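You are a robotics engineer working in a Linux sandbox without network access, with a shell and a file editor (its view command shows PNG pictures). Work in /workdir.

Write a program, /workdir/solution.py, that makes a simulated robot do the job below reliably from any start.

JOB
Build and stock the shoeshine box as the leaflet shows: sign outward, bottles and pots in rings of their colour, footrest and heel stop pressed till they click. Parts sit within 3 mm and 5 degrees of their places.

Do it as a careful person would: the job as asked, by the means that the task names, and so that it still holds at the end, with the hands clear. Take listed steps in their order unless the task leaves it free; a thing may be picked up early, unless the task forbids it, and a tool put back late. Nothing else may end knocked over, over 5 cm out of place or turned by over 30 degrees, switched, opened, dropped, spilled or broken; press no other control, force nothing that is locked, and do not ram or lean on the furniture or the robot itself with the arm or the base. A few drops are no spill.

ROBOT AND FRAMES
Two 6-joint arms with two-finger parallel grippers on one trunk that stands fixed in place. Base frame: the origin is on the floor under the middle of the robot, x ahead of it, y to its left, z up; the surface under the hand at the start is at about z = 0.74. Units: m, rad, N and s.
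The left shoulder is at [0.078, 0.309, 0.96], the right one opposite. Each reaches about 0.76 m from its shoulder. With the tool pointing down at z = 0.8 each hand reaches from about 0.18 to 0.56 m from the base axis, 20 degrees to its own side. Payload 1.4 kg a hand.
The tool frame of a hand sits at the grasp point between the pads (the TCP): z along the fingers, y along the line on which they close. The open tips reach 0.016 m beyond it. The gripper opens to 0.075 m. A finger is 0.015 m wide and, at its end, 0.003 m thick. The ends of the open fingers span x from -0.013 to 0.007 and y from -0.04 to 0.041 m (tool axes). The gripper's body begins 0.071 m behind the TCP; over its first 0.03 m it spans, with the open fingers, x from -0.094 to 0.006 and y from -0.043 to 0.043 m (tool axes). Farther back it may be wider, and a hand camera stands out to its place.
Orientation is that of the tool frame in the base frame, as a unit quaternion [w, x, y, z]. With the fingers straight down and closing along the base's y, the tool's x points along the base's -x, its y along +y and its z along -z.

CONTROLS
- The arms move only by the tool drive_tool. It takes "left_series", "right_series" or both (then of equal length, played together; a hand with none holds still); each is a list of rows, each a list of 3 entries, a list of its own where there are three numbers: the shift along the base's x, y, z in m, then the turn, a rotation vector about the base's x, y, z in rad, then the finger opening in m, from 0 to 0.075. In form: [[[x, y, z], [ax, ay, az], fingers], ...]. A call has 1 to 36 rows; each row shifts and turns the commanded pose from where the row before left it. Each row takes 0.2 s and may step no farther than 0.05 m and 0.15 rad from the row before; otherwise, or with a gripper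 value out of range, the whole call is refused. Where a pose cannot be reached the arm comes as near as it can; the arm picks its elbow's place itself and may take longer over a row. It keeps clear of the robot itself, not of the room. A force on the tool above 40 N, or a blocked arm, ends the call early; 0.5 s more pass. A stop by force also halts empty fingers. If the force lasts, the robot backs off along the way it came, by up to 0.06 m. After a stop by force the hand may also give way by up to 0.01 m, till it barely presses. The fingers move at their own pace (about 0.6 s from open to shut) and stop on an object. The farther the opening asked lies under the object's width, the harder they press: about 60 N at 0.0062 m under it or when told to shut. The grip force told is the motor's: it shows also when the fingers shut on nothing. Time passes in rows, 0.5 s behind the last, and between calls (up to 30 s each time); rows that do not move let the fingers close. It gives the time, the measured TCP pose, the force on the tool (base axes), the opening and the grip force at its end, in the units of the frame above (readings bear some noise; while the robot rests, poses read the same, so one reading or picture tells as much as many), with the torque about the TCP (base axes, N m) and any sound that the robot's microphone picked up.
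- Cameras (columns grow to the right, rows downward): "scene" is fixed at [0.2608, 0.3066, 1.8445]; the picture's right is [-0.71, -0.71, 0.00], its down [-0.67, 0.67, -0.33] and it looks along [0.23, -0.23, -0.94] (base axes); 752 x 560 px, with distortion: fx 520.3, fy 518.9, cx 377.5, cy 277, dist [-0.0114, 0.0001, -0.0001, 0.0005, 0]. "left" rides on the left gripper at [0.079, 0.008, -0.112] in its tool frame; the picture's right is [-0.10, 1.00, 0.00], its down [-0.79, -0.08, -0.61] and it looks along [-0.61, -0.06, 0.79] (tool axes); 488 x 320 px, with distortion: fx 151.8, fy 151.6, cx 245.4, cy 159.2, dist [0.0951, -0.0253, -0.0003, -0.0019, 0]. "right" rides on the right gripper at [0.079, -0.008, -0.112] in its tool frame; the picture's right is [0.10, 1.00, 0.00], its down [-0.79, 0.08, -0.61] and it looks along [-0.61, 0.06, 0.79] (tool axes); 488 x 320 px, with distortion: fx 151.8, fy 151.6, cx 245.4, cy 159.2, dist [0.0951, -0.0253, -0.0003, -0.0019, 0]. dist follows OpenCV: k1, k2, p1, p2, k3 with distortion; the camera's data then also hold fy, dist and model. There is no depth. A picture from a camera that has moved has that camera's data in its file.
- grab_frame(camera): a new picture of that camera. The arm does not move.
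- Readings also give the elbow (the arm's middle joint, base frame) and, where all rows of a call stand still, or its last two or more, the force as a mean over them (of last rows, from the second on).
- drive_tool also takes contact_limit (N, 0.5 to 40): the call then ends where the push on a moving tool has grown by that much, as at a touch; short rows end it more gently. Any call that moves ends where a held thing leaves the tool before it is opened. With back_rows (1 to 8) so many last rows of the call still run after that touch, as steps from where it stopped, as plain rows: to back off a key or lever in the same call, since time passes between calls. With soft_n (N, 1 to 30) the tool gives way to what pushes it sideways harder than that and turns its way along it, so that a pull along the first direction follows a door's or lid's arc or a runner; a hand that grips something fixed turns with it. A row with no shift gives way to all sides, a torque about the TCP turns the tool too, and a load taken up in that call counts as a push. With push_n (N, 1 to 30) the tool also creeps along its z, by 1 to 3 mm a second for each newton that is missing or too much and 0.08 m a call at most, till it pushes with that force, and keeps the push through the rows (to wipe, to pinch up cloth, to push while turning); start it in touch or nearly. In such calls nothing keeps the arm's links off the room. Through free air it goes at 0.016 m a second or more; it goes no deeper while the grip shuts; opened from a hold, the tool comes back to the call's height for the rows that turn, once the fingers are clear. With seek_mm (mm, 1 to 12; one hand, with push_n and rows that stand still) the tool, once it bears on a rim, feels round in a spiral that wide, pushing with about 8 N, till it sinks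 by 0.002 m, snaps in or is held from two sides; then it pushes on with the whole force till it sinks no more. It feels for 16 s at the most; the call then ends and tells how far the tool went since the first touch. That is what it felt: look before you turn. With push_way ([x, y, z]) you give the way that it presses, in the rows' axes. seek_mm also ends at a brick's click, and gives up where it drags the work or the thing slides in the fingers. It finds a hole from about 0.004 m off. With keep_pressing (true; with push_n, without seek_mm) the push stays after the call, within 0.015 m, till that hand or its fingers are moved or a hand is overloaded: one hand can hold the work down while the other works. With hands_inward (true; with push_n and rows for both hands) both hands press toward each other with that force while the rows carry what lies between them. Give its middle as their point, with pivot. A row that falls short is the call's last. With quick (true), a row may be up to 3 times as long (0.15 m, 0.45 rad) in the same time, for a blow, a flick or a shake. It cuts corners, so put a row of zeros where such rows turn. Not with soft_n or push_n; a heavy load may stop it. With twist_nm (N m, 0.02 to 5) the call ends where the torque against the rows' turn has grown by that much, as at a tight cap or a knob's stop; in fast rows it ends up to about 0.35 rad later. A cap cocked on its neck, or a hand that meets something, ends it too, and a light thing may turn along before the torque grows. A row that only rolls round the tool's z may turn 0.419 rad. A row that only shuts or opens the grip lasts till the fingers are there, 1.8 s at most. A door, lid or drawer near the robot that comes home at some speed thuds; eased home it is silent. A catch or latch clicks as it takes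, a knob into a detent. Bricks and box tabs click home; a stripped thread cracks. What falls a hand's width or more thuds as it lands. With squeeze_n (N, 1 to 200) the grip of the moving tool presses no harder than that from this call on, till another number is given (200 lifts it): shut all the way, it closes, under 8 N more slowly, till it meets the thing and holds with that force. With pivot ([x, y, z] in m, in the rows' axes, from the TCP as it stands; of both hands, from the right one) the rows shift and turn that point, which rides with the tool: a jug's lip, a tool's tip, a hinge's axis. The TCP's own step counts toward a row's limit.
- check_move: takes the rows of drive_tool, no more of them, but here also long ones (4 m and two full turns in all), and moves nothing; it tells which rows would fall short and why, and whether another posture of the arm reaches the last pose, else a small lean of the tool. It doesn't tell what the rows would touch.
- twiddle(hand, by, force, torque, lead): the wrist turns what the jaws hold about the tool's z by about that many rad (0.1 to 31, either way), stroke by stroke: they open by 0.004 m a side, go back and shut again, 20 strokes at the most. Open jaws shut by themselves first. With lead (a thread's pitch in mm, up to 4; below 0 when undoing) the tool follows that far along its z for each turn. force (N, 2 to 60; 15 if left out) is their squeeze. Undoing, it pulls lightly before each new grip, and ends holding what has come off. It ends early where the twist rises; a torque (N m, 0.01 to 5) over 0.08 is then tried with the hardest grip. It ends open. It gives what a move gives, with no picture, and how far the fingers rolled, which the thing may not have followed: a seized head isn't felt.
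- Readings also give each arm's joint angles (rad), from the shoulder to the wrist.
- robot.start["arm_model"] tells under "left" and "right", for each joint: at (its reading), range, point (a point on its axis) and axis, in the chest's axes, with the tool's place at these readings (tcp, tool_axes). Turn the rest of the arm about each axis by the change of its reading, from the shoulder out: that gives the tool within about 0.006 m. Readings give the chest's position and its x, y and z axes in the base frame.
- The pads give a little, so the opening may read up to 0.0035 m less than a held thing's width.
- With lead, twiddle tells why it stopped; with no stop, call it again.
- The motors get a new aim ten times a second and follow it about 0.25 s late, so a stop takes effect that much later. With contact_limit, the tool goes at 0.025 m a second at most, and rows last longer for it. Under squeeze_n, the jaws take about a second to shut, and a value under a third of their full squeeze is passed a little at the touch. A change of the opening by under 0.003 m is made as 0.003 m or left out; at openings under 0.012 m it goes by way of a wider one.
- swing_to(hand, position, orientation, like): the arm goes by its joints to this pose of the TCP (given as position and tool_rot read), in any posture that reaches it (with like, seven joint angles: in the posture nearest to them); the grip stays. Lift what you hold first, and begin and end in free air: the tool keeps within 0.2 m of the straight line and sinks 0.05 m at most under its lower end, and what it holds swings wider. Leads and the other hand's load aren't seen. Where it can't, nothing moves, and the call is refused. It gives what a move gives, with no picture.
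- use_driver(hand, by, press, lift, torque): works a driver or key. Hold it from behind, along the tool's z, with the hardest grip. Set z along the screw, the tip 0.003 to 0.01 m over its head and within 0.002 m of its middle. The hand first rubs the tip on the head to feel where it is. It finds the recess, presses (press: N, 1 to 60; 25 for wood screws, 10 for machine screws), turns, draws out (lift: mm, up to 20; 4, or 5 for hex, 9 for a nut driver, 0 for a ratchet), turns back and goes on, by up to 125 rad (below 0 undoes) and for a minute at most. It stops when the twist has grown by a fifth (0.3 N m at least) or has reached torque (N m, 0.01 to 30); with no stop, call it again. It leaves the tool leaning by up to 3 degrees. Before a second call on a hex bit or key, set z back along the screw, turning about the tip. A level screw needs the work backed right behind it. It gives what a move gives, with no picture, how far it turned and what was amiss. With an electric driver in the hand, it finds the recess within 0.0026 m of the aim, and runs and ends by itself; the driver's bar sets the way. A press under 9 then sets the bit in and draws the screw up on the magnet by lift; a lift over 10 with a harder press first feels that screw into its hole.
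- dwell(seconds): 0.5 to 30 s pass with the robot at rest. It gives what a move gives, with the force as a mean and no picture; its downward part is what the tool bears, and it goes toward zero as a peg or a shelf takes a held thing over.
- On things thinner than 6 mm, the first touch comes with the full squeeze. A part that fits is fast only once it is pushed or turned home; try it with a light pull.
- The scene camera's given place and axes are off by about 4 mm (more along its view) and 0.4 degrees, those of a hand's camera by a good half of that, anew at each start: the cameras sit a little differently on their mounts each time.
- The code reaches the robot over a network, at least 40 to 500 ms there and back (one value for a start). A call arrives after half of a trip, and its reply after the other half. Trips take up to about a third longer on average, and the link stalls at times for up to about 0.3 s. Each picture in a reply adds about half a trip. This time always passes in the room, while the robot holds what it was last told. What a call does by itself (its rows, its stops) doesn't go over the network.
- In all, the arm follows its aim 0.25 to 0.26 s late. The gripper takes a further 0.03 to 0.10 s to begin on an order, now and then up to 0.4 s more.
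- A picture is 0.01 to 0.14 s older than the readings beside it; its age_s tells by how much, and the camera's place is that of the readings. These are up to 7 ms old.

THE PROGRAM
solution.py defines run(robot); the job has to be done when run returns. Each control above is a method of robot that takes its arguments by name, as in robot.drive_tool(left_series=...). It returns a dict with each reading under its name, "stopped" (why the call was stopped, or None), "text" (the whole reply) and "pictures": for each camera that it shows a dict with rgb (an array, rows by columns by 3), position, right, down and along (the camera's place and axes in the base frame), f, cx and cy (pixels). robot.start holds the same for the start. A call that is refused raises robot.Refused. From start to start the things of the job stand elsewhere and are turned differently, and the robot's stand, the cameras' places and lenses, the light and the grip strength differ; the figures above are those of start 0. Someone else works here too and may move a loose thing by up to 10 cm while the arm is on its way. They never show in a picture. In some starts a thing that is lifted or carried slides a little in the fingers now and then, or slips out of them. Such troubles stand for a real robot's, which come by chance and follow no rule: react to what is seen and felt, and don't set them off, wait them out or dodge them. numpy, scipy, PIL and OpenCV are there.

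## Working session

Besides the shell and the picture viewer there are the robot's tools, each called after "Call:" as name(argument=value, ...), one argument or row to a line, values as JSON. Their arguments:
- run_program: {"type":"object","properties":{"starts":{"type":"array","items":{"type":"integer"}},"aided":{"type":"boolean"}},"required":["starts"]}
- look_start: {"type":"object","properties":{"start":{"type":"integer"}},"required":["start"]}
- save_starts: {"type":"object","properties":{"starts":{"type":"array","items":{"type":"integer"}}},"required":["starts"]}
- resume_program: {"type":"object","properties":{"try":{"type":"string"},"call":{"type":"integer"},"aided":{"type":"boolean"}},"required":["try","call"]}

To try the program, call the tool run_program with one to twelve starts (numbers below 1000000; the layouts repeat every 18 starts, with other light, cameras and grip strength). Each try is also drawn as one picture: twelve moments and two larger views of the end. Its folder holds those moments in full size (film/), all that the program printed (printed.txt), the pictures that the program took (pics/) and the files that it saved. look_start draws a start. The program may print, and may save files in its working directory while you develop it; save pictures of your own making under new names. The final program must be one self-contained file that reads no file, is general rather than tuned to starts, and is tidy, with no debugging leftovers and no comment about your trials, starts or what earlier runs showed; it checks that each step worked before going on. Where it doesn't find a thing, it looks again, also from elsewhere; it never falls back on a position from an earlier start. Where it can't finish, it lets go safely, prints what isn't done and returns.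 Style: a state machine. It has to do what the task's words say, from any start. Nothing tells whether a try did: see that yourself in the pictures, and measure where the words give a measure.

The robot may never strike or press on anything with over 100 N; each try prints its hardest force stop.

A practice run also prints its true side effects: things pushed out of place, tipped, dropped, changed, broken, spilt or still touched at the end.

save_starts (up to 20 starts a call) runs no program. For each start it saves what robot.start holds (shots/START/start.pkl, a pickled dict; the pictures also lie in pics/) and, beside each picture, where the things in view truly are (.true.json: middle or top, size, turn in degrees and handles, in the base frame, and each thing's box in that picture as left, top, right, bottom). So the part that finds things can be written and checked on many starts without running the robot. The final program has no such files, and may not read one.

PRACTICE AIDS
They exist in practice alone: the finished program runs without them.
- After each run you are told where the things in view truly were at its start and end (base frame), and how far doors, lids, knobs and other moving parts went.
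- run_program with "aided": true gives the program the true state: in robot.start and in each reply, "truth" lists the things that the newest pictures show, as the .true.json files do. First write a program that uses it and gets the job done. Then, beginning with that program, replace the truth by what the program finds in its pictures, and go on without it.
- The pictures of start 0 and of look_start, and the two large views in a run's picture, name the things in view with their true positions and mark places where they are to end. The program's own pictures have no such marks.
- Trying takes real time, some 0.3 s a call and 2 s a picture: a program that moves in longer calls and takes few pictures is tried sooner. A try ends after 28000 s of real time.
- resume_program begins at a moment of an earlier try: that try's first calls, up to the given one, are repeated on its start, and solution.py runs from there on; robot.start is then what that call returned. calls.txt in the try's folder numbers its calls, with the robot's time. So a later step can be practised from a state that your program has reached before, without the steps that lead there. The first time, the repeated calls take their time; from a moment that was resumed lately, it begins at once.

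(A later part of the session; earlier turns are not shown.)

```bash
cd /workdir; ls; wc -l src/*; cat build.sh; cat src/90_job.py
```

```text
build.sh
dev
lt.py
mont.py
pics
runs
shots
solution.py
src
start0
v
   151 src/10_geometry.py
   282 src/20_shapes.py
   355 src/30_vision.py
   113 src/40_belief.py
   394 src/50_arm.py
   144 src/55_kinds.py
   403 src/60_world.py
   218 src/70_planner.py
   170 src/80_pilot.py
   510 src/90_job.py
  2740 total
#!/bin/bash
# usage: build.sh [dev tail files]   (no argument: the final program, lines marked #DEV stripped)
cd /workdir
(cat src/*.py; echo "trace = seen = cheat = report = lambda *a: None") > dev/sol.py
if [ -n "$1" ]; then cat src/*.py "$@" > solution.py; else cat src/*.py | grep -v '#DEV' > solution.py; fi


# ----------------------------------------------------------------------- state machine

State = enum.Enum("State", "SURVEY ORIENT CHOOSE FIND PREPARE PLAN APPROACH GRASP DRAG CARRY ALIGN "
                           "ENTER BACK_OUT LOWER PRESS SET_ASIDE RELEASE CHECK RECOVER REVIEW "
                           "FINISH END")
FRONT_LABEL = grid(np.linspace(-13, 13, 14), [-84], np.linspace(3, BASE_TOP - 3, 3)) * MM
SEAT_TOLERANCE = np.array([3 * MM, 5 * DEG])
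AIM_HEIGHT, ENTERED, PANEL_LEAD, SWAY = 6 * MM, 3 * MM, 9 * MM, 2.6 * MM
WIGGLE = 0.008
CLICK_FORCES = (14, 22, 30, 35, 39)


class Job:
    """The state machine.  Each state is a method that returns the next state."""

    def __init__(self, robot):
        self.world = World(robot)
        self.pilot = Pilot(self.world)
        self.things = self.world.things
        self.frame = self.things["frame"]
        self.placed, self.clicked = {}, set()
        self.tries = collections.Counter()
        self.shunned = {}
        self.step = self.hop = self.thing = self.arm = self.watcher = None
        self.problem = ""

    def run(self):
        state = State.SURVEY
        while state is not State.END:
            trace("==", state.name, self.thing and self.thing.name) #DEV
            try:
                state = getattr(self, state.name.lower())()
            except (Mishap, self.world.robot.Refused) as mishap:
                self.problem = str(mishap)
                trace("mishap", self.problem) #DEV
                state = State.RECOVER if self._may(60, "recover") else State.END
        undone = ", ".join(step.name for step in self._open_steps())
        print(f"Not done: {undone} ({self.problem})." if undone
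              else "The box is built and stocked.")

    def _may(self, most, *what):
        """Counts a try, and tells whether it is within the limit."""
        self.tries[what] += 1
        return self.tries[what] <= most

    def _give_up(self, problem):
        self.problem = problem
        return State.FINISH

    def _open_steps(self):
        return [step for step in STEPS if step not in self.placed]

    def _due_steps(self):
        """The open steps of the leaflet's first unfinished picture."""
        steps = self._open_steps()
        return [step for step in steps if step.number == steps[0].number]

    def _parts_for(self, step):
        parts = [thing for thing in self.things.values()
                 if thing.kind is self.things[step.name].kind and thing not in self.placed.values()]
        return [part for part in parts if part.known and self._has_entered(step, part)] or parts

    def _seat_of(self, step):
        """Where a part belongs, going by the part that guides it."""
        guide = next((each for each in self.placed if each.name == step.guide), None)
        frame = self.placed[guide].pose @ inverse(guide.seat) if guide else self.frame.pose
        return Spot(frame @ step.seat, step.depth * MM)

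    def _misfit(self, step, part):
        """How far a part is off its seat, as a share of what is allowed."""
        twist = twist_between(part.pose, part.nearest(self._seat_of(step).pose))
        return (norm(twist.reshape(2, 3)) / SEAT_TOLERANCE).max()

    def _has_entered(self, step, part):
        seat, corners = self._seat_of(step), part.shape.corners
        offsets = apply(part.pose, corners) - apply(part.nearest(seat.pose), corners)
        return norm(offsets[:, :2]).max() < 15 * MM and offsets[:, 2].max() < seat.depth - 2 * MM

    def _target(self):
        return self._seat_of(self.step) if self.hop.final else self.hop.spot

    def _goal(self):
        return self.thing.nearest(self._target().pose)

    def _tool_over(self, height):
        """The tool pose that holds the part this high over its goal."""
        return shifted(self._goal(), height * EZ) @ inverse(self.thing.local)

    def _height(self, points=None):
        """How far the highest of these points of the part still has to go down."""
        points = self.thing.shape.corners if points is None else points
        return (apply(self.thing.pose, points) - apply(self._goal(), points))[:, 2].max()

    def _all_in_sight(self):
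        """Looks for lost things in the views at hand, and tells whether none stays lost."""
        return all([self.world.find_again(thing) for thing in self.world.known() if thing.lost])

    def _begin(self, hop):
        self.hop, self.thing, self.arm = hop, hop.thing, hop.arm
        shunned = self.shunned.setdefault(hop.thing, np.zeros((2, len(hop.thing.kind.grasps))))
        shunned[hop.choice] += 1
        trace("hop", hop.arm.side, hop.final, hop.cost, hop.thing.name, hop.tool[:3, 3] / MM, np.arctan2(-hop.tool[2, 0], -hop.tool[2, 2]) / DEG) #DEV
        return State.APPROACH

    def survey(self):
        """Looks over the table with both hands and finds everything on it."""
        self.world.forget()
        self.pilot.park(self.world.arms[0])
        for arm in reversed(self.world.arms):
            list(self.pilot.look_around(arm, 6 * self.tries["survey",]))
        self.world.look()
        missing = self.world.find_all()
        trace("survey", missing, self.world.agreement()) #DEV
        if self._may(2, "survey") and (missing or self.world.agreement() < 0.9):
            return State.SURVEY
        return self._give_up("the frame was not found") if "frame" in missing else State.ORIENT

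    def orient(self):
        """Looks for the FRONT label on the frame's near side."""
        frame, world = self.frame, self.world
        if frame.pose[:3, 1] @ (frame.middle - world.arms[0].stand.pose[:3, 3]) < 0:
            world.turn_round(frame)
        label, outward = apply(frame.pose, FRONT_LABEL).mean(axis=0), -frame.pose[:3, 1]
        self.pilot.watch(world.arms, frame, FRONT_LABEL,
                         lambda eyes: (eyes - label) @ outward / norm(eyes - label) ** 2.5)
        share = world.evidence(frame, FRONT_LABEL, -EY, "label")[0]
        trace("label", share) #DEV
        if share < 0.1:
            world.turn_round(frame)
        cheat(self) #DEV
        return State.CHOOSE

    def choose(self):
        """Goes on with the leaflet, once all that this takes is in sight."""
        if not self._open_steps():
            return State.REVIEW
        if not self._may(14, "choose", len(self.placed)):
            return State.FINISH
        found = all(part.known for step in self._due_steps() for part in self._parts_for(step))
        return State.PREPARE if found and self.frame.known and self._all_in_sight() else State.FIND

    def find(self):
        """Looks for what is missing, from one place after the other."""
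        needed = [self.frame] + [part for step in self._due_steps()
                                 for part in self._parts_for(step)]
        wanted = [thing for thing in self.things.values()
                  if thing.lost or not thing.known and thing in needed]
        arms = sorted(self.world.arms, key=lambda arm: arm is not self.arm)
        views = itertools.chain(map(self.world.look, [*arms, None]), *[
            self.pilot.look_around(arm, 5 * self.tries["search",]) for arm in arms])
        for least in itertools.chain((SURE_FIND for _ in views), [LIKELY_FIND]):
            wanted = [thing for thing in wanted if not self.world.find_again(thing, least)]
            if not wanted:
                return State.CHOOSE
        self.problem = f"the {wanted[0].name} was not found"
        for thing in wanted:
            self.world.write_off(thing)
        in_vain = any(thing in needed for thing in wanted) and not self._may(2, "search")
        return State.FINISH if in_vain else State.CHOOSE

    def prepare(self):
        """Brings the frame within reach, and clears away parts that the box would hem in."""
        world, frame, steps = self.world, self.frame, self._open_steps()
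        spot = better_place(world, frame, steps)
        hop = spot and plan_hop(world, frame, spot, self.shunned.get(frame, 0))
        if hop and hop.final and self._may(4, "drag"):
            return self._begin(dataclasses.replace(hop, final=False))
        for step in steps[len(self._due_steps()):]:
            part = self.things[step.name]
            coming = [(self.things[each.name].shape.solids, self._seat_of(each).pose)
                      for each in steps if each.number < step.number]
            if (part.known and norm(part.middle - frame.middle) < 0.25
                    and gets_hemmed_in(world, part, coming)):
                hop = plan_hop(world, part, self._seat_of(step), self.shunned.get(part, 0), coming)
                if hop and self._may(3, "clear", part):
                    return self._begin(hop)
        return State.PLAN

    def plan(self):
        """Picks part, arm and grasp, and if need be a place to set the part down on the way."""
        for self.step in self._due_steps():
            hops = [plan_hop(self.world, part, self._seat_of(self.step), self.shunned.get(part, 0))
                    for part in self._parts_for(self.step)]
            if any(hops):
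                return self._begin(min(filter(None, hops), key=lambda hop: hop.cost))
        self.problem = f"the {self.step.name} is out of reach"
        for part in self._parts_for(self.step):
            self.world.write_off(part)
        return State.CHOOSE if self._may(2, "reach", self.step) else State.FINISH

    def approach(self):
        """Brings the open hand over the part, looks again, and lowers it round the part."""
        arm, thing, planned = self.arm, self.thing, self.thing.pose
        rise = max(thing.top - self.hop.grip[2, 3], 0) + 40 * MM
        arm.opening = min(arm.opening, self.hop.opening)
        self.pilot.travel(arm, arm.raised(arm.solve(self.hop.grip)[None], [rise])[0])
        arm.set_fingers(self.hop.opening)
        if not self.world.confirm(arm, thing) or not self._all_in_sight():
            return State.FIND
        if norm(twist_between(planned, thing.pose) * (1, 1, 1, 0.05, 0.05, 0.05)) > 10 * MM:
            return State.CHOOSE
        grip = arm.solve(self.hop.grip)
        way = arm.raised(np.tile(grip, (9, 1)), np.r_[np.linspace(rise - 5 * MM, 10 * MM, 8), 0])
        self.pilot.make_room(arm, way)
        arm.follow(np.vstack([way[0], paced(arm, way[:-1], SINKING_SPEED),
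                              paced(arm, way[-2:], SINKING_SPEED / 2)]))
        return State.GRASP

    def grasp(self):
        """Closes the fingers on the part and makes sure that they hold it."""
        arm, thing = self.arm, self.thing
        for enough in np.array([2, 2, 2.5, 12]) * MM:
            self.world.look(arm)
            goal = self.hop.grip
            off = twist_between(arm.pose, goal)
            trace("grasp off", off[:3] / MM, off[3:] / DEG) #DEV
            if thing.lost or norm(off[:3]) > 12 * MM:
                raise Mishap(f"the {thing.name} is not between the fingers")
            if norm(off[:3]) < enough or not arm.adjust(goal, goal[:3, 3], tolerances(1.2, 1.5)):
                break
        arm.set_fingers(0)
        trace("gap", arm.gap / MM, self.hop.width / MM) #DEV
        if not arm.holds(self.hop.width):
            arm.set_fingers(self.hop.opening)
            raise Mishap(f"the fingers missed the {thing.name}")
        self.world.take(arm, thing, self.hop.tool, self.hop.lean)
        arm.clicked, self.watcher = False, None
        return State.DRAG if thing is self.frame else State.CARRY

    def drag(self):
        """Slides the frame over the table, aiming farther by what the soft arm falls short."""
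        beyond = np.zeros(6)
        for _ in range(4):
            self.pilot.glide(self.arm, nudged(self._tool_over(0), beyond), 0.025, free=False)
            self.world.look(self.arm)
            lack = twist_between(self.arm.pose, self._tool_over(0)) * (1, 1, 0, 0, 0, 1)
            trace("note drag", lack[:2] / MM, lack[5] / DEG) #DEV
            if norm(tolerances(4, 2) @ lack) < 1:
                break
            beyond = np.clip(beyond + 0.8 * lack, *np.outer((-1, 1), np.repeat((0.025, 0.1), 3)))
        return State.RELEASE

    def carry(self):
        """Carries the part to just over its target, unless it is in its seat already."""
        arm, thing, target = self.arm, self.thing, self._target()
        first = self._may(1, "carry", self.hop)
        if first and self.hop.final and self._has_entered(self.step, thing):
            if not self.step.clicks:
                self.pilot.glide(arm, self._tool_over(6 * MM), 0.03, free=False)
                self._look_at_work()
            return State.LOWER
        cost, symmetry = holding(arm, target, Relief(self.world, thing))
        trace("carry cost", cost) #DEV
        if cost == np.inf or self.tries["carry", self.hop] > 4:
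            return State.SET_ASIDE
        tool = shifted(target.pose, (target.depth + HOVER) * EZ) @ symmetry @ inverse(thing.local)
        self.watcher, thing.hints[1:] = None, [target.pose]
        self.pilot.travel(arm, np.clip(arm.solve(tool), JOINT_LOW, JOINT_HIGH))
        self._look_at_work()
        return State.ALIGN if self.hop.final else State.LOWER

    def _second_look(self, arms, points):
        """Has a hand look at points of the part from another side than the last view did."""
        target = apply(self.thing.pose, points).mean(axis=0)
        ray = unit(target - self.world.views[-1].pose[:3, 3])
        return self.pilot.watch(arms, self.thing, points, lambda eyes: norm(
            np.cross(unit(target - eyes), ray)) / (norm(target - eyes) + self.thing.shape.radius))

    def _look_at_work(self):
        if not self.arm.holds(self.hop.width):
            raise Mishap(f"the {self.thing.name} has left the fingers")
        for arm in filter(None, (self.watcher, self.arm)):
            self.world.look(arm)

    def _steer(self, aim, foot, weights, free):
        """Corrects the hand by sight till a point of the part is where the aim puts it."""
        arm = self.arm
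        for _ in range(5 if free else 2):
            point = self.thing.pose @ pose(foot)
            off = twist_between(point, aim() @ inverse(arm.pose) @ point)
            trace("align" if free else "straighten", off[:3] / MM, off[3:] / DEG, norm(weights @ off), report(self)) #DEV
            if norm(off[:3]) > 30 * MM or arm.leeway(arm.solve(aim())) < -0.08:
                raise Mishap(f"the {self.thing.name} is far off its way")
            if norm(weights @ off) < 1.7 or not arm.adjust(aim(), point[:3, 3], weights, free):
                break
            self._look_at_work()

    def _feet(self):
        """The points of the part that go in one after the other.  A panel goes in end by end."""
        if "panel" not in self.thing.name:
            return [np.zeros(3)]
        eye = (inverse(self.thing.pose) @ self.arm.camera.pose)[:3, 3]
        near = np.sign(eye[0]) * self.thing.shape.corners[:, 0].max() * EX
        return [near, -near]

    def _over_rim(self, foot):
        """The tool pose from which a nod sets a foot on the rim, each try a little elsewhere."""
        count, lean = self.tries["landing", self.hop], 0.0
        shift = 0.8 * MM * np.sqrt(count) * rot(2.4 * count * EZ)[1]
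        shift[2] = self._target().depth - MM
        if foot.any():
            shift[0], lean = -3 * MM * np.sign(foot[0]), PANEL_LEAD / (2 * foot[0])
        landing = self._goal() @ pose(foot + shift) @ turned(EY, lean) @ pose(-foot)
        return self.arm.lifted(landing @ inverse(self.thing.local), AIM_HEIGHT,
                               apply(self.thing.local, foot)[0])

    def _weights(self, shifts, sweep):
        """Tolerances along the part's axes, and for how far a turn may sweep its far end."""
        length = np.ptp(self.thing.shape.corners[:, 0]) / MM
        yaw = 20 if self.thing.kind.folds == ROUND else min(sweep / length / DEG, sweep)
        return tolerances(shifts, (0.9, 0.8, yaw)) @ both(self.thing.pose[:3, :3].T)

    def align(self):
        """Lines the part up with its seat, just over the rim."""
        arm, thing, foot = self.arm, self.thing, self._feet()[0]
        if self.frame.lost:
            self.problem = "the box has moved"
            return State.SET_ASIDE
        if not self.watcher and (thing.kind.folds < ROUND or self.tries["landing", self.hop]):
            helper, corners = self.pilot.other(arm), thing.shape.corners
            if self._second_look([helper], corners[corners[:, 2] < thing.shape.middle[2]]):
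                self.watcher = helper
        weights = (self._weights((0.8, 0.6, 2), 2) if foot.any()
                   else self._weights((0.55, 0.55, 2.5), 1.2))
        self._steer(lambda: self._over_rim(foot), foot,
                    weights @ arm.after_nod(apply(thing.pose, foot)[0]), free=True)
        return State.ENTER

    def _sunk(self, points=None):
        """How far all these points of the part have passed the rim."""
        return self._target().depth - self._height(points)

    def _is_in(self):
        return self._sunk() > min(ENTERED, self._target().depth / 2)

    def _feel_in(self, foot):
        """Feels an end of a panel into its slot.  The second end follows as the panel levels."""
        arm, thing, point = self.arm, self.thing, apply(self.thing.local, foot)[0]
        if self._sunk(-foot) > ENTERED:
            back = -1.5 * MM * unit(foot)
            goal = self._goal() @ pose(back + (self._target().depth - 9 * MM) * EZ)
            early = thing.pose @ pose((inverse(thing.pose) @ goal)[0, 3] * EX)
            way = [place @ inverse(thing.local) for place in (early, goal)]
        else:
            way = [arm.lifted(arm.pose, self._sunk(foot) + rise, point) for rise in (MM, -7 * MM)]
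        swayed = thing.pose @ pose(-foot) @ turned(EZ, SWAY / (2 * foot[0])) @ pose(foot)
        arm.feel_way(*way, [arm.step(swayed @ inverse(thing.local), apply(thing.pose, foot)[0],
                                     self._weights((1, 0.4, 0.7), 8))])
        self.world.jolt(arm)
        self._look_at_work()
        trace("entered", self._sunk(foot) / MM, self._sunk(-foot) / MM, report(self)) #DEV
        return self._sunk(foot) > ENTERED

    def enter(self):
        """Lets the part down a little way into its seat."""
        feet = self._feet()
        if len(feet) == 1:
            self.arm.nod(self._sunk() - 9 * MM, self.thing.local[:3, 3])
            self._look_at_work()
            trace("entered", self._sunk() / MM, report(self)) #DEV
        else:
            for foot in feet:
                if not (self._feel_in(foot) or self._feel_in(foot)):
                    break
        return State.LOWER if self._is_in() else State.BACK_OUT

    def back_out(self):
        """Lifts a part off the rim on which it has landed."""
        if not self._may(12, "landing", self.hop):
            self.problem = f"the {self.thing.name} would not go in"
            return State.SET_ASIDE
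        rise = AIM_HEIGHT + 1.4 * max(0, *map(self._sunk, self._feet()))
        self.pilot.glide(self.arm, shifted(self.arm.pose, rise * EZ), 0.03, free=False)
        self.world.jolt(self.arm)
        self._look_at_work()
        return State.ALIGN

    def lower(self):
        """Slides the part down by a stage, having set it straight."""
        arm, origin, point = self.arm, np.zeros(3), self.thing.local[:3, 3]
        height, stall = self._height(origin), ("stall", self.hop, self.tries["carry", self.hop])
        last = height < 8 * MM
        play = 3 if not self.hop.final else 0.65 if last else 1.3
        self._steer(lambda: arm.lifted(self._tool_over(height * (not last)), height * last, point),
                    1.5 * self.thing.shape.middle, self._weights((play, play, 3), 3), free=False)
        if last:
            arm.nod(-max(self._height(), 0) - (3 + 4 * self.tries[stall]) * MM, point)
        elif self.tries[stall] % 2:
            arm.feel_way(arm.pose, self._tool_over(height - 8 * MM), WIGGLE * WRIST)
        else:
            stage = np.clip(2 * self._sunk(), 12 * MM, 40 * MM)
            self.pilot.glide(arm, self._tool_over(max(height - stage, 3 * MM)), 0.04, free=False)
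        self._look_at_work()
        trace("seated", self._height() / MM, report(self)) #DEV
        if self.hop.final and not self._is_in():
            return State.BACK_OUT
        if not last and height - self._height(origin) > 2.5 * MM:
            return State.LOWER
        if last and self.hop.final and self.step.clicks:
            return State.PRESS
        if self._height() < (2 if self.hop.final else 3.5) * MM:
            return State.RELEASE
        if not self._may(3, *stall):
            self.problem = f"the {self.thing.name} jams"
            return State.RELEASE if self._height(origin) < 6 * MM else State.CARRY
        self.world.jolt(arm)
        self._look_at_work()
        return State.LOWER

    def press(self):
        """Presses harder and harder till the part clicks."""
        arm, point = self.arm, self.thing.middle
        self.pilot.park(self.pilot.other(arm))
        for force in CLICK_FORCES:
            if not arm.clicked and force < arm.strength(point):
                arm.press(force, point)
                trace("press", force, arm.clicked, self._height() / MM) #DEV
        return State.RELEASE

    def set_aside(self):
        """Picks a free place for a part that cannot go on as it is held."""
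        relief = Relief(self.world, self.thing)
        options = [(holding(self.arm, spot, relief)[0], spot)
                   for spot in free_spots(self.world, self.thing.kind, relief)]
        cost, spot = min(options, key=lambda option: option[0], default=(np.inf, None))
        if cost == np.inf or not self._may(8, "set aside", self.thing):
            return self._give_up(f"there is no place to set the {self.thing.name} down")
        self.hop = dataclasses.replace(self.hop, spot=spot, final=False)
        return State.CARRY

    def release(self):
        """Lets go and draws the hand straight up."""
        arm, thing, goal = self.arm, self.thing, self._goal()
        if self.hop.final and arm.clicked:
            self.clicked.add(self.step)
        arm.set_fingers(widest_opening(arm, Relief(self.world, thing)), rows=3)
        self.world.leave(arm, self.frame if self.hop.final else self.world.ground)
        if not self.hop.final:
            self.world.pin(thing, goal, tolerances((100, 100, 0.1), (0.05, 0.05, 100)))
        rise = max(thing.top - arm.pose[2, 3], 0) + 35 * MM
        way = arm.raised(np.tile(arm.posture, (8, 1)), np.linspace(0, rise, 8))
        arm.follow(paced(arm, way, SINKING_SPEED))
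        self.world.confirm(arm, thing)
        return State.CHECK if self.hop.final else State.CHOOSE

    def check(self):
        """Sees whether the part sits where it belongs."""
        step, thing = self.step, self.thing
        limit = 0.8 + 0.15 * self.tries["refit", step]
        fit = self.world.views[-1].fits[thing]
        if not (fit and fit.sure) or self._misfit(step, thing) > limit:
            self._second_look(self.world.arms, thing.shape.skin)
        off = twist_between(thing.pose, self._goal()) #DEV
        trace("check", off[:3] / MM, off[3:] / DEG, report(self)) #DEV
        misfit = np.inf if thing.lost else self._misfit(step, thing)
        if misfit > 1.1 or misfit > limit and plan_hop(self.world, thing, self._seat_of(step)):
            self.tries["refit", step] += 1
            self.problem = f"the {thing.name} does not sit right"
        elif step.clicks and step not in self.clicked:
            self.problem = f"the {thing.name} has not clicked"
        else:
            self.world.pin(thing, self._goal(), tolerances((1, 1, 0.4), 1))
            self.placed[step], thing.seated = thing, True
        return State.CHOOSE

    def recover(self):
        """Takes stock after something unforeseen."""
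        arm = self.arm
        self.world.wait(1.5)
        if arm and arm.held:
            if arm.clicked or arm.opening > 0 or arm.held is self.frame:
                return State.RELEASE
            arm.set_fingers(0)
            if arm.holds(self.hop.width):
                return State.CARRY
            self.world.lose(arm)
        return State.CHOOSE if self.frame.known else State.SURVEY

    def review(self):
        """Looks the finished box over with both hands, and reopens steps whose part is gone."""
        if not self._may(2, "review"):
            return State.FINISH
        deck, views = self.things["deck"], []
        for arm in self.world.arms:
            self.pilot.park(self.pilot.other(arm))
            views.append(self.pilot.watch([arm], deck, deck.shape.skin, lambda eyes: (
                eyes - deck.middle)[:, 2] / (0.2 + norm(eyes - deck.middle)) ** 2))
        for step, part in list(self.placed.items()):
            fits = [fit for view in views if view and (fit := view.fits[part]) and fit.shown > 0.5]
            if fits and not any(fit.good or fit.fill > 0.15 for fit in fits):
                trace("note gone", part.name) #DEV
                self.problem = f"the {part.name} has come out of place"
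                self.world.write_off(self.placed.pop(step))
        return State.CHOOSE if self._open_steps() else State.FINISH

    def finish(self):
        """Lets down what is still held, and takes both hands clear."""
        for arm in self.world.arms:
            if arm.held:
                self.pilot.let_down(arm)
                self.world.leave(arm, self.world.ground)
        for arm in sorted(self.world.arms, key=lambda arm: -arm.pose[2, 3]):
            self.pilot.park(arm)
        return State.END


def run(robot):
    Job(robot).run()
```

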